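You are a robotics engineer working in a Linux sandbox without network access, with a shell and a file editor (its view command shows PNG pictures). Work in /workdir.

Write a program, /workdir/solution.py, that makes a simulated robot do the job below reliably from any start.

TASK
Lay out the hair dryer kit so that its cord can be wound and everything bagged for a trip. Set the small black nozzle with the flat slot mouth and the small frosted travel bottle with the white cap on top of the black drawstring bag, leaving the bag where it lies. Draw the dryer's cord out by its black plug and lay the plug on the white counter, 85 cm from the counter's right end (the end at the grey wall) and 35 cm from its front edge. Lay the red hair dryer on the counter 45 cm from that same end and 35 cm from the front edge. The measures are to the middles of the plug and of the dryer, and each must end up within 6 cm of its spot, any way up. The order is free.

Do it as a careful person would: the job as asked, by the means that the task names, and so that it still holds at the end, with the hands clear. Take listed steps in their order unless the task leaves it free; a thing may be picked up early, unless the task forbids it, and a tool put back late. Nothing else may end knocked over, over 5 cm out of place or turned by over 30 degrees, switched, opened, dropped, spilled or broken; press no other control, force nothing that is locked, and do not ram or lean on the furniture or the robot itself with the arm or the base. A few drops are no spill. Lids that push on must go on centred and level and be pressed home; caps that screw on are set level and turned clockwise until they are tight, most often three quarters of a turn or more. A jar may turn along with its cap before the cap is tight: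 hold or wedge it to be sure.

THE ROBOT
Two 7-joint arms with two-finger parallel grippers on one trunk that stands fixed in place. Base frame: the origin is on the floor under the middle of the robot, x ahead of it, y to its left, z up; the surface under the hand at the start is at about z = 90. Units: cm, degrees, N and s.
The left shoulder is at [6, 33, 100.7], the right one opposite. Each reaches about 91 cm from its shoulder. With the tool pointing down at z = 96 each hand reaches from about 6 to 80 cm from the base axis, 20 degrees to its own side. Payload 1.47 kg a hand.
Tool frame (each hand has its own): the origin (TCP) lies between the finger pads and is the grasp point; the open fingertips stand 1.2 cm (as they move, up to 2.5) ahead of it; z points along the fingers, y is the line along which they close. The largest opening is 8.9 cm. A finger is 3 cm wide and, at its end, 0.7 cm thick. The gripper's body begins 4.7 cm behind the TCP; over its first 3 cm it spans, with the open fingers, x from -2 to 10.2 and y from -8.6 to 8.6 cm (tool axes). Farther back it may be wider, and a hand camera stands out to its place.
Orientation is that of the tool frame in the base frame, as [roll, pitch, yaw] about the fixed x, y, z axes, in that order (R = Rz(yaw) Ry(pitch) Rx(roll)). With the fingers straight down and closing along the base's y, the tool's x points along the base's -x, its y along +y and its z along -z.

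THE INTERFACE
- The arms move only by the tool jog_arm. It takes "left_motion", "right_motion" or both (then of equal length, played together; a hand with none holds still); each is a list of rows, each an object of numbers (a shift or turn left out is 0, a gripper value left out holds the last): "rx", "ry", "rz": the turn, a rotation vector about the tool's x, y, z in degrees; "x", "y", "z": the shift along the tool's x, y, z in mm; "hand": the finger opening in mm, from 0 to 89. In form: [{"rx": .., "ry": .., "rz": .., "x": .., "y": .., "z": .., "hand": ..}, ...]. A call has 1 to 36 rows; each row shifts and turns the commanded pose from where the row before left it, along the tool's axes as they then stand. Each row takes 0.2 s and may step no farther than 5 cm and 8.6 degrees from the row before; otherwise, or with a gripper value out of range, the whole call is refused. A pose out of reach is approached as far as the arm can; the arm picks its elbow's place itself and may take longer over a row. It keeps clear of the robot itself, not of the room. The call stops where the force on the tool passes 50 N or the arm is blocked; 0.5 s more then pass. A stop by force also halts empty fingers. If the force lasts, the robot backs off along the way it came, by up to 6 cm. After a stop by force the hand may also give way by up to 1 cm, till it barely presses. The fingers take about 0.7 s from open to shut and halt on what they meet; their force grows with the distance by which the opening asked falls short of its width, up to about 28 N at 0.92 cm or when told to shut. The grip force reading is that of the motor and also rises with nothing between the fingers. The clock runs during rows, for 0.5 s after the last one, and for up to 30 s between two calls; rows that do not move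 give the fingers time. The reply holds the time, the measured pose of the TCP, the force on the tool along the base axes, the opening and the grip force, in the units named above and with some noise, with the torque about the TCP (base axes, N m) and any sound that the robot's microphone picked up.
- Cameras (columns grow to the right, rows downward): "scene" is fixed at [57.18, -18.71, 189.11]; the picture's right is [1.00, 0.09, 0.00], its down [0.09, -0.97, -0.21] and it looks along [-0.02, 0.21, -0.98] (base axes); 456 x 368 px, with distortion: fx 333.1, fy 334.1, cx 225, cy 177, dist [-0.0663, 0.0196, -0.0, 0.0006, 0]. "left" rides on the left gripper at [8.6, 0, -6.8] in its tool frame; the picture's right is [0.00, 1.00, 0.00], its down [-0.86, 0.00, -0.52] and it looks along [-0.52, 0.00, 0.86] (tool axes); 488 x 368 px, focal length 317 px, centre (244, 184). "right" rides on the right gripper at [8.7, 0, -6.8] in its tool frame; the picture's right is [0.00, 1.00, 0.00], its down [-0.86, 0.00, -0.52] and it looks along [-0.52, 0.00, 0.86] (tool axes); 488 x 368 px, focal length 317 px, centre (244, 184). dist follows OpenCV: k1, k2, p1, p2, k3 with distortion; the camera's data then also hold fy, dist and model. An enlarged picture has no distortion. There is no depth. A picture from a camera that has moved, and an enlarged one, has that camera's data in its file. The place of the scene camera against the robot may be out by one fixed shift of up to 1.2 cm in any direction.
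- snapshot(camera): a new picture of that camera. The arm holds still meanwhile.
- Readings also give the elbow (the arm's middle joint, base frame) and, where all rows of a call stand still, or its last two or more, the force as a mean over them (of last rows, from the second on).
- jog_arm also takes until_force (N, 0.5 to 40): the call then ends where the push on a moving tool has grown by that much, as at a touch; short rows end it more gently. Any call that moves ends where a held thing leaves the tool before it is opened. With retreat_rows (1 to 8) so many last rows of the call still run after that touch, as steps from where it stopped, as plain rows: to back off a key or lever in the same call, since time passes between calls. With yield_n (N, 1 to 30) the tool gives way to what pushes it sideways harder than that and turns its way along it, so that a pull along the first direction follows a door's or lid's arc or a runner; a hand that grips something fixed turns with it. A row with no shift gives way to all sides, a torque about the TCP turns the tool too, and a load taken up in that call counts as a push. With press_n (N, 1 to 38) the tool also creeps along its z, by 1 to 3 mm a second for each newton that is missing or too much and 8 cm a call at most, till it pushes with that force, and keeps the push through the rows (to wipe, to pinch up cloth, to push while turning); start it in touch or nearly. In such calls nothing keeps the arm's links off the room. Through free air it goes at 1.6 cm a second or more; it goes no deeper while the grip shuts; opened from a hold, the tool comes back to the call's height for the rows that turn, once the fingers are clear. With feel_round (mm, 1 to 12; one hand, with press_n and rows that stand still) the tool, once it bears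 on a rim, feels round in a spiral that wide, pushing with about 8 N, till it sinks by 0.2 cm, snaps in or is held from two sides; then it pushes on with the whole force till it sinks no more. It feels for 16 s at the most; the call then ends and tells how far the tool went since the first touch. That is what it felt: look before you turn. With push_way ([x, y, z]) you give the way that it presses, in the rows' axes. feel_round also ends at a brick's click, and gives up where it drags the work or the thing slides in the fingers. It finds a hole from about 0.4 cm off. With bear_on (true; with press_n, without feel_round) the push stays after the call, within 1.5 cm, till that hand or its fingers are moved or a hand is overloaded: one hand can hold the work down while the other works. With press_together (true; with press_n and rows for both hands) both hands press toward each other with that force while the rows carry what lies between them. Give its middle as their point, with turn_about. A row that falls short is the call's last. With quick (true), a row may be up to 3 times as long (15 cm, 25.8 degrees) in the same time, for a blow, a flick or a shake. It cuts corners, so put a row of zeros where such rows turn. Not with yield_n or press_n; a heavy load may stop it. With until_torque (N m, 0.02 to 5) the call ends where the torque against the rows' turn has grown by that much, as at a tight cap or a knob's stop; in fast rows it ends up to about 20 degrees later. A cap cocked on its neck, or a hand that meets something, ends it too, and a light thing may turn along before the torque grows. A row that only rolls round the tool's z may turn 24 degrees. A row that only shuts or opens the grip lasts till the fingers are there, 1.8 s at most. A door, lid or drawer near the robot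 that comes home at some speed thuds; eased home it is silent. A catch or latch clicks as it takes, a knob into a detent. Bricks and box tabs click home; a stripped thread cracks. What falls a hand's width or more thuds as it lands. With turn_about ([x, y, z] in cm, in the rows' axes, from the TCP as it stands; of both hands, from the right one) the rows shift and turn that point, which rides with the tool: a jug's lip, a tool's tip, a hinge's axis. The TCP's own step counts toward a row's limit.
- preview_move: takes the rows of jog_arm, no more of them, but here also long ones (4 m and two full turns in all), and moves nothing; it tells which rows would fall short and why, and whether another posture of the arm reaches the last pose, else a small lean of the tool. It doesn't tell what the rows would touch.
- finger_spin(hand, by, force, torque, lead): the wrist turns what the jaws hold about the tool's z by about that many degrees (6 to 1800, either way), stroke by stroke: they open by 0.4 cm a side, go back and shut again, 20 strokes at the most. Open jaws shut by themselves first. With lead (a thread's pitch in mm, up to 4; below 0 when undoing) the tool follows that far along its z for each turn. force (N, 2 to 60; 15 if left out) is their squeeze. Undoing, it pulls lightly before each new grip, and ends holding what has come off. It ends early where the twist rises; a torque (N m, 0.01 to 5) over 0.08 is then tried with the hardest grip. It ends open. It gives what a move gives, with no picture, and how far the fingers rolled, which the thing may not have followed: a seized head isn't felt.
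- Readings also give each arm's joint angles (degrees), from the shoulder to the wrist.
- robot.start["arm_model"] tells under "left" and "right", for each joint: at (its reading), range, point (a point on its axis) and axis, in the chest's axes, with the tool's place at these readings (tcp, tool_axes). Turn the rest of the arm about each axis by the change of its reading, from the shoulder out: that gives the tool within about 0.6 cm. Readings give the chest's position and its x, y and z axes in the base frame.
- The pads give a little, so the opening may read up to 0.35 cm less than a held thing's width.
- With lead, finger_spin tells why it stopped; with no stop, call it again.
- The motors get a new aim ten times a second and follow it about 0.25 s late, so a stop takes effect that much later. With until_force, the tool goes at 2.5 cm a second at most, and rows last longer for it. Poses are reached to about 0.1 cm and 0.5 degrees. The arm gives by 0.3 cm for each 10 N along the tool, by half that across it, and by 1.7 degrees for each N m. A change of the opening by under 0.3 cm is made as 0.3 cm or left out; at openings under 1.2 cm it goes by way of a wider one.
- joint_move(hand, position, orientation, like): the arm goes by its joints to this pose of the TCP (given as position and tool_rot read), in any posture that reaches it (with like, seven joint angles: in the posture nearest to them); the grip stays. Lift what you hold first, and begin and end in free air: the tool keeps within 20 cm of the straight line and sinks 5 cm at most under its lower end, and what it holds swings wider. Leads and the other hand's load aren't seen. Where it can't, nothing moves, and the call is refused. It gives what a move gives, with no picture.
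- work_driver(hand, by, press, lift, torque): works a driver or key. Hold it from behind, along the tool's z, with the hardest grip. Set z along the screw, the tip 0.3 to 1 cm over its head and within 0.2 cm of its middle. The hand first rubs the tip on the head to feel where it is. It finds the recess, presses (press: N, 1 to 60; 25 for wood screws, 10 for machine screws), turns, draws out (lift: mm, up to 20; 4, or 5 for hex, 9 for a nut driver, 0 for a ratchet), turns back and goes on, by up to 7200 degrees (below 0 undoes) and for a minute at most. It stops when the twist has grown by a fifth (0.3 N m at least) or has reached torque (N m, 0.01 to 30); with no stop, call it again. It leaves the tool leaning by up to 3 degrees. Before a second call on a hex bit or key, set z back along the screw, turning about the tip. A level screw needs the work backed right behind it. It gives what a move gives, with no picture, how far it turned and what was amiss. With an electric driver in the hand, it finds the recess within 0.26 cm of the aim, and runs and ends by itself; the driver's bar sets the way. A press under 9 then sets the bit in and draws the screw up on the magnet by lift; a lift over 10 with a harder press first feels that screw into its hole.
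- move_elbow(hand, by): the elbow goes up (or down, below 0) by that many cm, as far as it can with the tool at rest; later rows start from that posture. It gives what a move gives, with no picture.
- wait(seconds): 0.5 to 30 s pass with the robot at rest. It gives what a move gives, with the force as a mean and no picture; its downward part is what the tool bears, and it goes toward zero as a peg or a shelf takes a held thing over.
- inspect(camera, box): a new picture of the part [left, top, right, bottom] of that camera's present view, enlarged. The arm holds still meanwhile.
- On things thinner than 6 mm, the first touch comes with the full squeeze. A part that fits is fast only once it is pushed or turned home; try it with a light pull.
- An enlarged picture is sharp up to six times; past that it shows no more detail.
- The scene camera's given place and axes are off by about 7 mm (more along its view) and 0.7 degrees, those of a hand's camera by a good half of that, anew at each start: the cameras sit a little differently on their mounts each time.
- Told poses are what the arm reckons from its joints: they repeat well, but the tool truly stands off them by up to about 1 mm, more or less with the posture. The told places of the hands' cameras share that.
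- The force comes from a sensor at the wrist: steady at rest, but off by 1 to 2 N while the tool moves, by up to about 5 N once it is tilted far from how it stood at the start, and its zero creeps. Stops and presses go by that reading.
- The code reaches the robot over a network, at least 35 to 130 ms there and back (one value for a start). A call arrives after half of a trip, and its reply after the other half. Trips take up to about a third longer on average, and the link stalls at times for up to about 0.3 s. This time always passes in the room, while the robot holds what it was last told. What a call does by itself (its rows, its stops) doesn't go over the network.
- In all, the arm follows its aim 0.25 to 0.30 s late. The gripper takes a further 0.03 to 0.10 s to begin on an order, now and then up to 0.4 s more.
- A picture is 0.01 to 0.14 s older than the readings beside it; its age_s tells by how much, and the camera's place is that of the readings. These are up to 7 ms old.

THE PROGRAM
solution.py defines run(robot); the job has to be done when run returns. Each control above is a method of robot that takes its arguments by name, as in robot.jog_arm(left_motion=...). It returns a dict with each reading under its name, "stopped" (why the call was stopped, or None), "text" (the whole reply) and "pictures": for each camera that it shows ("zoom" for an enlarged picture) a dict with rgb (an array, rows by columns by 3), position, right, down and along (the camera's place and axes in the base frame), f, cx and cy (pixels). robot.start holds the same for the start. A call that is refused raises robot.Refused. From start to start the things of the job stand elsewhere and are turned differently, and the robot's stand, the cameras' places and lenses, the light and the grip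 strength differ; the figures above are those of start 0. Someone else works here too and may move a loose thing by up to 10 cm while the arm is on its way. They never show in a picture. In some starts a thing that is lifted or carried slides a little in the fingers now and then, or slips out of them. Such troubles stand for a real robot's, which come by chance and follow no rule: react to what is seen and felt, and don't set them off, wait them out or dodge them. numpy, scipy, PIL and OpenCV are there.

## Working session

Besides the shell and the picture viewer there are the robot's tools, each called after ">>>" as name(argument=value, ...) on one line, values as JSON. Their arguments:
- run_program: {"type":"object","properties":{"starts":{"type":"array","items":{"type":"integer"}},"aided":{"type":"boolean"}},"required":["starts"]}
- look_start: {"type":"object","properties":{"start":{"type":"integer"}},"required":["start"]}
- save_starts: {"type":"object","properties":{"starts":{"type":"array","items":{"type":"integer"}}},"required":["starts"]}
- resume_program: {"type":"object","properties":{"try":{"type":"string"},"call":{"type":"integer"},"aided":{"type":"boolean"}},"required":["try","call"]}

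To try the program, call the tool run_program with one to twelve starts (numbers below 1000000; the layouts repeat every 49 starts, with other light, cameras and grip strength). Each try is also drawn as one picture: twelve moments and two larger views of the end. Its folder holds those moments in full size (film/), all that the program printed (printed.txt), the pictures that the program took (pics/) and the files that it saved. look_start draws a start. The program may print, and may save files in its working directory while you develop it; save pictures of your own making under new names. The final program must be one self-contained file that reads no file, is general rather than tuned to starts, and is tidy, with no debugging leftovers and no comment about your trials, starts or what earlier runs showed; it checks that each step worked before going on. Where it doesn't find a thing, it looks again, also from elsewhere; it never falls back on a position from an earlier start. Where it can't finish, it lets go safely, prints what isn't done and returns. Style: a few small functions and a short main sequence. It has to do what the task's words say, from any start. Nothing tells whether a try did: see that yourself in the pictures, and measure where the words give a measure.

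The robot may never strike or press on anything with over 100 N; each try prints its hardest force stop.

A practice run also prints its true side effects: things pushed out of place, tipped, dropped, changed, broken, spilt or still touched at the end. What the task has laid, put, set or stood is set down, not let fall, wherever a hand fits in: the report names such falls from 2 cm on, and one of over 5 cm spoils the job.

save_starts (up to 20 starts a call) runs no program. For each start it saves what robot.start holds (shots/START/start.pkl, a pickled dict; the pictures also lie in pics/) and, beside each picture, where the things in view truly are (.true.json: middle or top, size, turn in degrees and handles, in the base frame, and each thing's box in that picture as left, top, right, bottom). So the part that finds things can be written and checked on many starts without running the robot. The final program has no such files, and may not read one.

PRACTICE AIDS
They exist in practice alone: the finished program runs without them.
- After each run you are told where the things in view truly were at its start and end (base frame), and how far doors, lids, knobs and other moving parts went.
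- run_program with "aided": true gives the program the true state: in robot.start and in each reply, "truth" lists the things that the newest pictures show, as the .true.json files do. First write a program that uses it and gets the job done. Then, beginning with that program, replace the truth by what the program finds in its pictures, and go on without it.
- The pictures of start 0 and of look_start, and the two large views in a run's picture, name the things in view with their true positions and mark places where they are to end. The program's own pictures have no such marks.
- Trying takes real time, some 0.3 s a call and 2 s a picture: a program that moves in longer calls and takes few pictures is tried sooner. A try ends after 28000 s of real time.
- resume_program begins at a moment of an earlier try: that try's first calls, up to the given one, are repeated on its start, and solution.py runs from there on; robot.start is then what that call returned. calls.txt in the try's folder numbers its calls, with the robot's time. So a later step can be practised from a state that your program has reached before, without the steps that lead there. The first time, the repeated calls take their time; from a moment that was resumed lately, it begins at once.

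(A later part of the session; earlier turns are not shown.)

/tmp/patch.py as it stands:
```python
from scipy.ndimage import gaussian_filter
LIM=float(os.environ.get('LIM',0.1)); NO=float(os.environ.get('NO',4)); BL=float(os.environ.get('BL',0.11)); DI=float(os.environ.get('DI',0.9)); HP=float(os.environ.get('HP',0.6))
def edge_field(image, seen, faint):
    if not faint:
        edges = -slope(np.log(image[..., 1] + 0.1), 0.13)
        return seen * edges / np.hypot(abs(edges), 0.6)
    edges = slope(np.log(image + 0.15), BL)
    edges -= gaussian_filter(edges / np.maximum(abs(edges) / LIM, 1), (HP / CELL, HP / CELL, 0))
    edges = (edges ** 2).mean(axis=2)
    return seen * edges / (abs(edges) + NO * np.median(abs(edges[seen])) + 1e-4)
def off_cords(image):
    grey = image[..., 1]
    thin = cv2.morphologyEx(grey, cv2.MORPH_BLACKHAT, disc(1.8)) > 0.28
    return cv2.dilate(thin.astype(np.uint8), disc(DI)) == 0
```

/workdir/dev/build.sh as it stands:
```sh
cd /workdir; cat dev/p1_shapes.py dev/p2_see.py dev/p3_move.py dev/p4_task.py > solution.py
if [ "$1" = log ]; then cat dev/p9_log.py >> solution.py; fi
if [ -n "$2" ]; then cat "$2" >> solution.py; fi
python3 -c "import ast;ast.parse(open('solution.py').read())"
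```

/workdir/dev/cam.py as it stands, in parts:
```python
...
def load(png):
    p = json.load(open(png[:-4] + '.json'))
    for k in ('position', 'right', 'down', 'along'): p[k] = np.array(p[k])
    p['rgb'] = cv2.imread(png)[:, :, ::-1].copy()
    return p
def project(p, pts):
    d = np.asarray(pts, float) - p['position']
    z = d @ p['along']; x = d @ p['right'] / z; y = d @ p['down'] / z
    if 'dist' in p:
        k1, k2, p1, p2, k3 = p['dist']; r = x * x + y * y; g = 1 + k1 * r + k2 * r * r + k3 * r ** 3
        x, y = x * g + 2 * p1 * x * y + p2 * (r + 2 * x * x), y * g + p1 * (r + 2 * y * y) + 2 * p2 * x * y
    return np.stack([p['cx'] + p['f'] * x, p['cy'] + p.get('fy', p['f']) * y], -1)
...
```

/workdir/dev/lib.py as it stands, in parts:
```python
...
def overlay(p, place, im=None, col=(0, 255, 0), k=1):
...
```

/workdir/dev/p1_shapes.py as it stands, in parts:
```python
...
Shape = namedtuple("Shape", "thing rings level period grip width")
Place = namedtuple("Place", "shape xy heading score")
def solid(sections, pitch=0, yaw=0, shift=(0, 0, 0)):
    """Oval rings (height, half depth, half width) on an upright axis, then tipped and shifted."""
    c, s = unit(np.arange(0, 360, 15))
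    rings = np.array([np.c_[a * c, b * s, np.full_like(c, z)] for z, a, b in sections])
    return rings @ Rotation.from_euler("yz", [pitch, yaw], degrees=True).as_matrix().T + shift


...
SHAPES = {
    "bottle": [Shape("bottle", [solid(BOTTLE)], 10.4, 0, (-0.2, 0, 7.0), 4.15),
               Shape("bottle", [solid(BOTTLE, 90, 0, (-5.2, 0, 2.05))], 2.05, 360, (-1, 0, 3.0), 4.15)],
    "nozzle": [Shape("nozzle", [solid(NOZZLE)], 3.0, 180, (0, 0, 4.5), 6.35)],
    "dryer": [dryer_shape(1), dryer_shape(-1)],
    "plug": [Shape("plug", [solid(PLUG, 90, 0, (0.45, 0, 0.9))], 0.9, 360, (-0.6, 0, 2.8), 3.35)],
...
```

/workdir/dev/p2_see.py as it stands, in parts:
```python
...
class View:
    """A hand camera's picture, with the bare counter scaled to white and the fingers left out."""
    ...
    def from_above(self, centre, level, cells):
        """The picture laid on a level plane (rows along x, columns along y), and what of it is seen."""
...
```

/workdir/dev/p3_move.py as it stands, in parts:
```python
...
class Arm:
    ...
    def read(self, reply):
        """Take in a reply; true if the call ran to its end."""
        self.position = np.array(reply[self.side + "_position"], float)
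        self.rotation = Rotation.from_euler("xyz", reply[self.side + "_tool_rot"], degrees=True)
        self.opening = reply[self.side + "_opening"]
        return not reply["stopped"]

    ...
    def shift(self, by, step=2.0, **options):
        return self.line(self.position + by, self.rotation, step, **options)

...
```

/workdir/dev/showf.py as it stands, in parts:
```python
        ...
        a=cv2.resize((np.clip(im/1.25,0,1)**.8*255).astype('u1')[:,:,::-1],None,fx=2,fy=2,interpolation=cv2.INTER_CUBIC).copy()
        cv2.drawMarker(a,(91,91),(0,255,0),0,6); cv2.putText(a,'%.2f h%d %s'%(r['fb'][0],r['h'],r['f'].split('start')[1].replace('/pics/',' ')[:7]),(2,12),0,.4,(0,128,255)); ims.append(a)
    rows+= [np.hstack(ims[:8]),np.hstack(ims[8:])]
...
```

View /tmp/m.png

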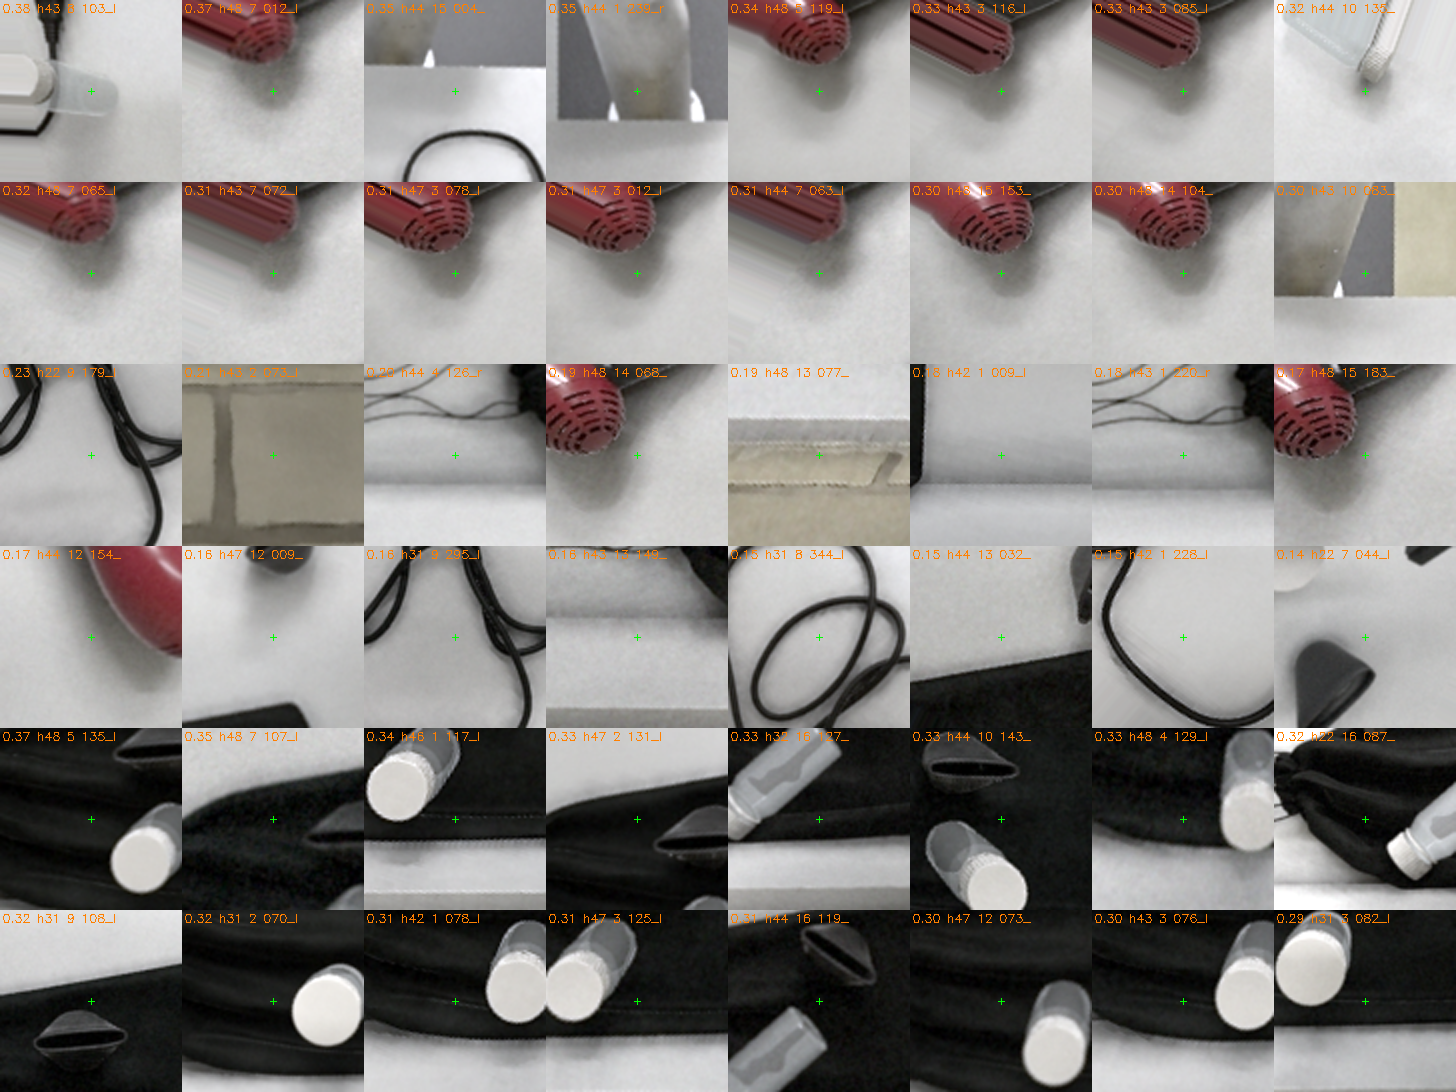

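```bash
cd /workdir; export OMP_NUM_THREADS=1; cat > /tmp/a.py <<'EOF'
exec(open('/workdir/dev/lib.py').read()); exec(open('/tmp/patch.py').read())
import pickle
out=pickle.load(open('/tmp/ev1.pkl','rb'))
T=np.array([(r['h'],*r['true'][:3],r['true'][3][0]>70) for r in out['bottle',0] if r['true']])
for a0,a1 in((0,5),(5,10),(10,16),(16,24),(24,35),(35,60)):
    for nm,m in (('close',T[:,0]<38),('far',T[:,0]>38)):
        S=T[m&(T[:,2]>=a0)&(T[:,2]<a1)&(T[:,4]==0)]
        if len(S): print(a0,nm,len(S),np.round(np.percentile(S[:,1],[0,25,50]),2),np.round(S[:,3].mean(),2))
D=pickle.load(open('/tmp/set1.pkl','rb')); ims=[]; jm=[]
for e in D:
    t=e['T'].get('nozzle')
    if not t: continue
    p=cam.load(e['f']); v=View(p); p['position']=p['position']+e['d']@v.axes
    u=cam.project(p,t['centre'])
    if p['position'][2]<124 and 150<u[0]<340 and 80<u[1]<280:
        q=dict(p); q['rgb']=(255*(p['rgb']/255)**.5).astype('u1')
        im=overlay(q,Place(SHAPES['nozzle'][0],np.array(t['centre'][:2]),t['yaw']-90,0),k=2)
        r=int(2*316*5/np.linalg.norm(p['position']-t['centre'])); x,y=(2*u).astype(int)
        if y-r>0: (ims if t['centre'][0]>68 else jm).append(cv2.resize(im[y-r:y+r,x-r:x+r],(240,240)))
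ims=ims[::len(ims)//6][:6]; jm=jm[::len(jm)//12][:12]
cv2.imwrite('/tmp/m.png',np.vstack([np.hstack(ims),np.hstack(jm[:6]),np.hstack(jm[6:])]))
EOF
python3 /tmp/a.py
```

```text
0 close 40 [0.32 0.38 0.54] 0.25
5 close 4 [0.38 0.43 0.5 ] 0.22
5 far 13 [0.36 0.49 0.74] 0.3
10 close 25 [0.37 0.43 0.57] 0.27
10 far 8 [0.19 0.22 0.23] 0.66
16 close 6 [0.16 0.17 0.21] 0.37
16 far 13 [0.26 0.52 0.6 ] 0.24
24 close 5 [0.38 0.49 0.55] 0.3
24 far 7 [0.16 0.19 0.22] 0.74
35 far 1 [0.56 0.56 0.56] 0.42
```

View /tmp/m.png

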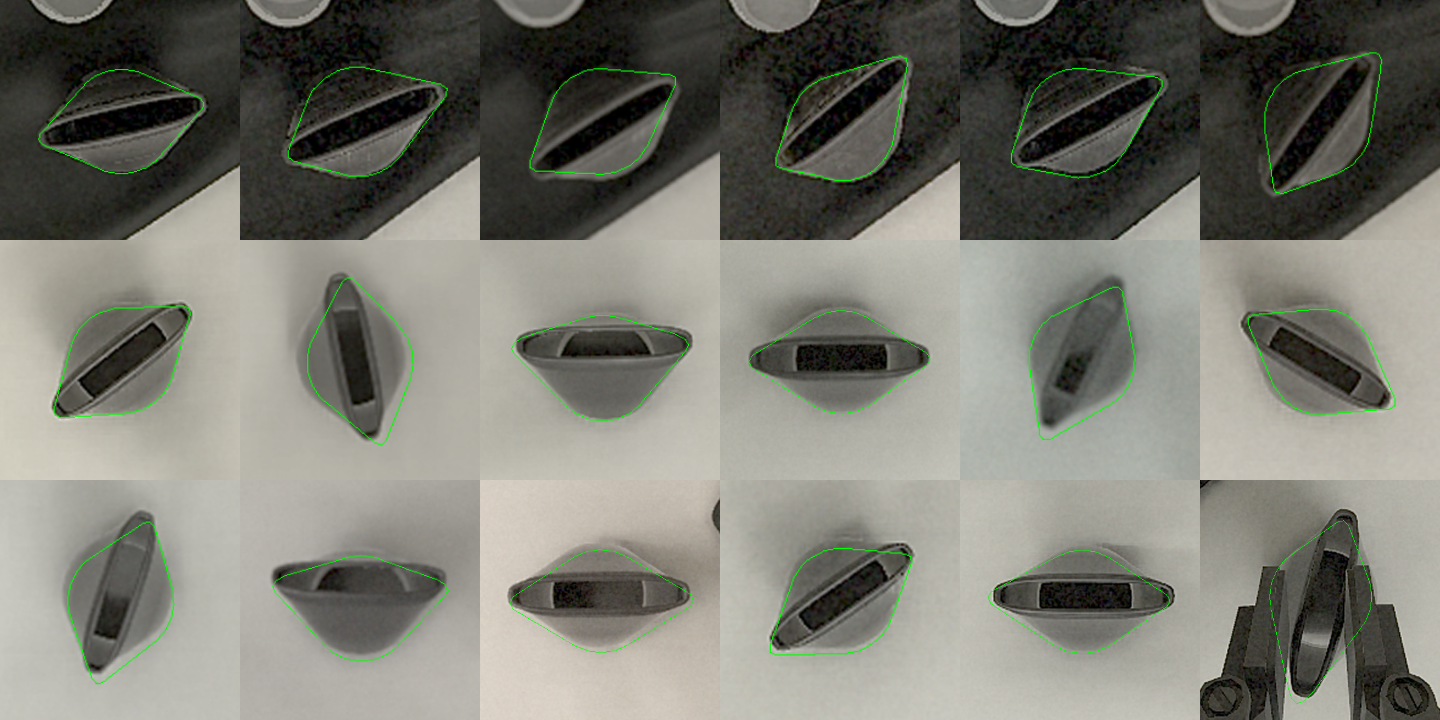

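```bash
cd /workdir; export OMP_NUM_THREADS=1; cat >> /tmp/patch.py <<'EOF'
if os.environ.get('SL'):
    a,b=eval(os.environ['SL'])
    SHAPES['nozzle']=[Shape("nozzle", [solid([(5.69,a,b),(5.7,a,b)])], 5.7, 180, (0, 0, 4.5), 6.35)]
EOF
for sl in 0.8,3.2 0.55,3.0 0.45,3.0; do SL=$sl python3 dev/ev1.py /tmp/set1.pkl,/tmp/set2.pkl "'nozzle',0,True,2"; done; python3 dev/ev1.py /tmp/set1.pkl,/tmp/set2.pkl "'bottle',0,True,1000"; cat > dev/showt.py <<'EOF'
exec(open('/workdir/dev/lib.py').read())
import pickle
out=pickle.load(open('/tmp/ev1.pkl','rb')); rows=[]
for key in [eval(a) for a in sys.argv[1:]]:
    R=sorted([r for r in out[key] if r['true']],key=lambda r:r['true'][0]); ims=[]; sh=SHAPES[key[0]][key[1]]
    for r in R[:32:2]:
        v=View(cam.load(r['f'])); im,seen=v.from_above(r['true'][3][:2],sh.level,45)
        a=cv2.resize((np.clip(im/1.25,0,1)**.8*255).astype('u1')[:,:,::-1],None,fx=2,fy=2,interpolation=cv2.INTER_CUBIC).copy()
        cv2.drawMarker(a,(91,91),(0,255,0),0,6); cv2.putText(a,'%.2f h%d %s'%(r['true'][0],r['h'],r['f'].split('start')[1].replace('/pics/',' ')[:7]),(2,12),0,.4,(0,128,255)); ims.append(a)
    rows+= [np.hstack(ims[:8]),np.hstack(ims[8:])]
cv2.imwrite('/tmp/m.png',np.vstack(rows))
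EOF
python3 dev/showt.py "'bottle',0"
```

```text
nozzle0f far 92 true [0.41 0.44 0.49 0.52] err [0.42 0.75 0.95] false [0.25 0.37 0.44 0.47]
nozzle0f close 34 true [0.51 0.53 0.56 0.57] err [0.21 0.38 0.47] false [0.   0.   0.41 0.42]
   19 s
nozzle0f far 92 true [0.48 0.54 0.62 0.66] err [0.34 0.76 0.91] false [0.27 0.45 0.5  0.53]
nozzle0f close 35 true [0.64 0.66 0.7  0.71] err [0.21 0.45 0.47] false [0.   0.   0.39 0.48]
   18 s
nozzle0f far 92 true [0.56 0.6  0.68 0.73] err [0.34 0.64 0.81] false [0.27 0.45 0.51 0.56]
nozzle0f close 35 true [0.69 0.7  0.75 0.76] err [0.21 0.45 0.47] false [0.   0.   0.4  0.49]
   18 s
bottle0f far 163 true [0.17 0.27 0.43 0.51] err [0.34 0.76 1.68] false [0.17 0.17 0.17 0.17]
bottle0f close 122 true [0.2  0.34 0.46 0.58] err [0.26 0.62 1.09] false None
   7 s
```

View /tmp/m.png

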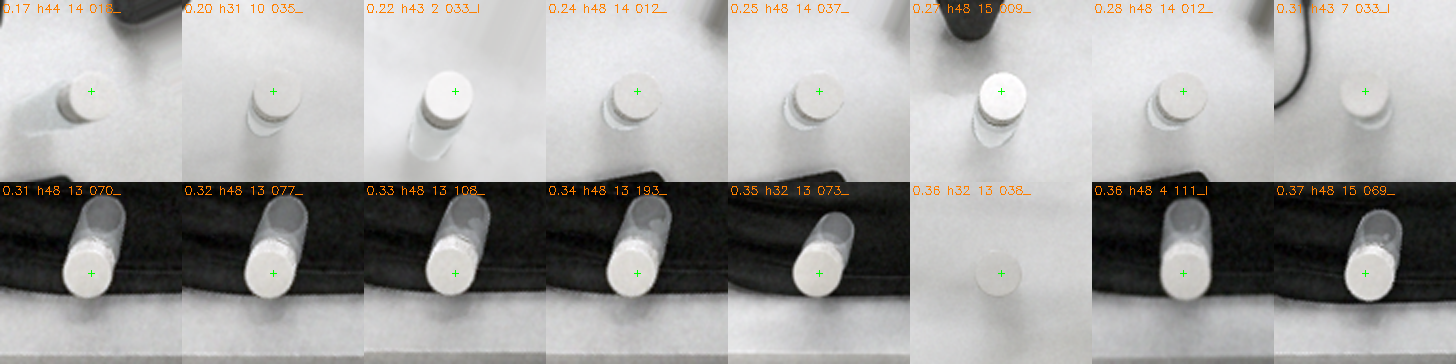

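```bash
cd /workdir; for t in 0.36 0.45; do sed -i -E "s/disc\(1.8\)\) > [0-9.]+/disc(1.8)) > $t/" /tmp/patch.py; python3 dev/ev1.py /tmp/set1.pkl,/tmp/set2.pkl "'bottle',0,True,1"; done; cat > dev/x3.py <<'EOF'

def run(robot):
    def f(tag):
        r = robot.wait(seconds=0.5); print(tag, r["right_position"], r["right_contact_force"], r["right_ft_torque"])
    f("hang")
    for k in range(4):
        r = robot.jog_arm(right_motion=[{"z": 3.5}] * 8 if k == 0 else [{"z": 3.5}] * 2, until_force=6)
        print(r["stopped"], r["right_position"], r["right_contact_force"]); f("after")
EOF
sh dev/build.sh no dev/x3.py; sed -n 105,111p runs/015_start9/calls.txt
```

```text
bottle0f far 163 true [0.22 0.35 0.46 0.54] err [0.3  0.62 1.08] false [0.22 0.3  0.37 0.42]
bottle0f close 122 true [0.29 0.36 0.47 0.62] err [0.26 0.47 1.05] false [0.15 0.2  0.25 0.29]
   40 s
bottle0f far 163 true [0.24 0.4  0.5  0.57] err [0.3  0.62 0.96] false [0.23 0.34 0.45 0.48]
bottle0f close 122 true [0.36 0.39 0.48 0.64] err [0.3  0.54 0.67] false [0.15 0.2  0.26 0.29]
   40 s
105 134.1 s jog_arm
106 136.0 s jog_arm
107 136.8 s jog_arm
108 136.9 s snapshot
109 138.0 s jog_arm
110 139.2 s jog_arm
111 141.0 s jog_arm
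```

>>> resume_program(try="015_start9", call=108)

```text
start 9: the program ran to its end; ended at 148 s after 9 calls; force stops 0; side effects: dryer is still touched; picture: runs/017_start9/film.png
truly, at the start (base frame, cm): concentrator nozzle middle [57.9, -8.3, 92.8], turned -48.0 degrees; drawstring bag middle [75.2, -4.8, 91.2], its own corners [[63.8, 11.1, 90.1], [72.9, -16.5, 91.5], [75.8, -17.0, 92.0], [82.2, 10.0, 94.6]], 58% lying open; travel bottle middle [58.2, 6.1, 95.1], turned -127.0 degrees; hair dryer plug middle [27.6, 1.0, 90.9], turned 92.0 degrees; white counter top [49.0, 6.0, 90.0], turned -90.0 degrees; hair dryer middle [50.0, -28.6, 92.1], turned 130.0 degrees; hair dryer cord middle [34.1, -16.6, 90.5]; hair dryer switch middle [52.0, -25.1, 94.2], slid to 0.0 (shut 0.0, open 2.2); lid middle [58.2, 6.1, 99.8], turned -127.0 degrees
truly, at the end (base frame, cm): concentrator nozzle middle [70.7, -0.2, 93.0], turned -85.0 degrees; drawstring bag middle [75.2, -4.8, 91.2], its own corners [[63.8, 11.0, 90.2], [72.9, -16.5, 91.5], [75.8, -17.0, 92.0], [82.4, 10.0, 94.6]], 58% lying open; travel bottle middle [77.6, -0.3, 95.3], turned -127.0 degrees; hair dryer plug middle [26.1, 3.1, 90.9], turned 127.0 degrees; white counter top [49.0, 6.0, 90.0], turned -90.0 degrees; hair dryer middle [50.3, -15.1, 92.1], turned 117.0 degrees; hair dryer switch middle [53.1, -12.2, 94.2], slid to 0.0 (shut 0.0, open 2.2); hair dryer cord middle [36.7, -8.4, 90.6]; lid middle [77.6, -0.3, 100.0], turned -127.0 degrees; drawstring middle [75.1, -31.2, 90.5]; drawstring middle [78.1, -29.9, 90.6]
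truly, parts that move: hair dryer switch slides from 0 (shut) to 22 (open) mm: 0 at the start, 0 to 0 on the way, 0 at the end
hang [53.02, -12.08, 95.85] [0.0, -0.4, -2.5] [0.13, -0.01, 0.05]
None [53.12, -12.04, 93.35] [0.1, -0.2, 2.7]
after [53.12, -12.04, 93.35] [0.1, -0.3, 2.5] [-0.01, 0.01, 0.05]
stopped in row 2 (right hand): the force on the tool changed by as much as was asked; the commanded pose now lies on the row's line, as far along as the tool got [53.13, -12.05, 93.37] [0.2, -0.6, -1.0]
after [53.14, -12.03, 93.38] [0.1, -0.5, -1.7] [0.15, 0.02, 0.04]
stopped in row 2 (right hand): the force on the tool changed by as much as was asked; the commanded pose now lies on the row's line, as far along as the tool got [53.1, -12.05, 93.38] [0.3, -0.4, -1.5]
after [53.11, -12.04, 93.39] [0.1, -0.6, -1.7] [0.16, 0.01, 0.03]
stopped in row 2 (right hand): the force on the tool changed by as much as was asked; the commanded pose now lies on the row's line, as far along as the tool got [53.11, -12.05, 93.36] [0.4, -0.4, -1.6]
after [53.11, -12.05, 93.37] [0.1, -0.6, -2.1] [0.15, -0.01, 0.02]
```

```bash
cd /workdir; cat > dev/x3.py <<'EOF'

def run(robot):
    a = Arm.__new__(Arm); a.robot, a.side, a.sign = robot, "right", -1; a.read(robot.start)
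    class S:
        def jog_arm(s, **k):
            r = robot.jog_arm(**k)
            if "until_force" in k: print(round(r["time_s"], 2), (r["stopped"] or "")[:60], r["right_position"], r["right_contact_force"], len(k["right_motion"]), {n: round(v, 2) for n, v in k["right_motion"][0].items()})
            return r
    a.robot = S()
    for k in range(6):
        a.shift((0, 0, 94.0 - a.position[2]), 0.4, until_force=6)
        a.shift((0, 0, 95.9 - a.position[2]), 1)
        if k >= 2:
            a.shift((0, -3, 0), 2); a.shift((0, 3, 0), 2)
EOF
sh dev/build.sh no dev/x3.py
```

```text
(no output)
```

>>> resume_program(try="015_start9", call=108)

```text
start 9: the program ran to its end; ended at 160 s after 20 calls; force stops 0; side effects: dryer is still touched; picture: runs/018_start9/film.png
truly, at the start (base frame, cm): concentrator nozzle middle [57.9, -8.3, 92.8], turned -48.0 degrees; drawstring bag middle [75.2, -4.8, 91.2], its own corners [[63.8, 11.1, 90.1], [72.9, -16.5, 91.5], [75.8, -17.0, 92.0], [82.2, 10.0, 94.6]], 58% lying open; travel bottle middle [58.2, 6.1, 95.1], turned -127.0 degrees; hair dryer plug middle [27.6, 1.0, 90.9], turned 92.0 degrees; white counter top [49.0, 6.0, 90.0], turned -90.0 degrees; hair dryer middle [50.0, -28.6, 92.1], turned 130.0 degrees; hair dryer cord middle [34.1, -16.6, 90.5]; hair dryer switch middle [52.0, -25.1, 94.2], slid to 0.0 (shut 0.0, open 2.2); lid middle [58.2, 6.1, 99.8], turned -127.0 degrees
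truly, at the end (base frame, cm): concentrator nozzle middle [70.7, -0.2, 93.0], turned -85.0 degrees; drawstring bag middle [75.2, -4.8, 91.2], its own corners [[63.8, 11.0, 90.2], [72.9, -16.5, 91.5], [75.8, -17.0, 92.0], [82.4, 10.0, 94.6]], 58% lying open; travel bottle middle [77.6, -0.3, 95.3], turned -127.0 degrees; hair dryer plug middle [25.2, 5.0, 90.8], turned 121.0 degrees; white counter top [49.0, 6.0, 90.0], turned -90.0 degrees; hair dryer middle [50.1, -15.0, 94.7], turned 116.0 degrees; hair dryer switch middle [53.1, -12.3, 96.9], slid to 0.0 (shut 0.0, open 2.2); hair dryer cord middle [36.7, -6.9, 90.8]; lid middle [77.6, -0.3, 100.0], turned -127.0 degrees; drawstring middle [75.1, -31.2, 90.5]; drawstring middle [78.1, -29.9, 90.6]
truly, parts that move: hair dryer switch slides from 0 (shut) to 22 (open) mm: 0 at the start, 0 to 0 on the way, 0 at the end
138.0 stopped in row 2 (right hand): the force on the tool changed [53.05, -12.06, 95.65] [-0.1, -0.2, -2.7] 5 {'rx': 0.0, 'ry': 0.0, 'rz': 0.0, 'x': -0.01, 'y': 0.01, 'z': 3.7}
140.4  [53.14, -12.06, 93.94] [-0.2, -0.5, -2.6] 5 {'rx': 0.0, 'ry': 0.0, 'rz': 0.0, 'x': 0.0, 'y': 0.01, 'z': 3.96}
143.0  [53.11, -12.08, 94.0] [0.4, -0.5, -2.4] 5 {'rx': 0.0, 'ry': 0.0, 'rz': 0.0, 'x': 0.0, 'y': 0.01, 'z': 3.88}
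147.7  [53.07, -12.07, 94.03] [0.1, -0.5, -2.5] 5 {'rx': 0.0, 'ry': 0.0, 'rz': 0.0, 'x': 0.0, 'y': 0.01, 'z': 3.7}
152.4  [53.1, -12.07, 94.02] [0.0, -0.2, -2.6] 5 {'rx': 0.0, 'ry': 0.0, 'rz': 0.0, 'x': 0.0, 'y': 0.01, 'z': 3.74}
157.0  [53.07, -12.05, 93.98] [0.2, -0.2, -2.2] 5 {'rx': 0.0, 'ry': 0.0, 'rz': 0.0, 'x': 0.0, 'y': 0.01, 'z': 3.78}
```

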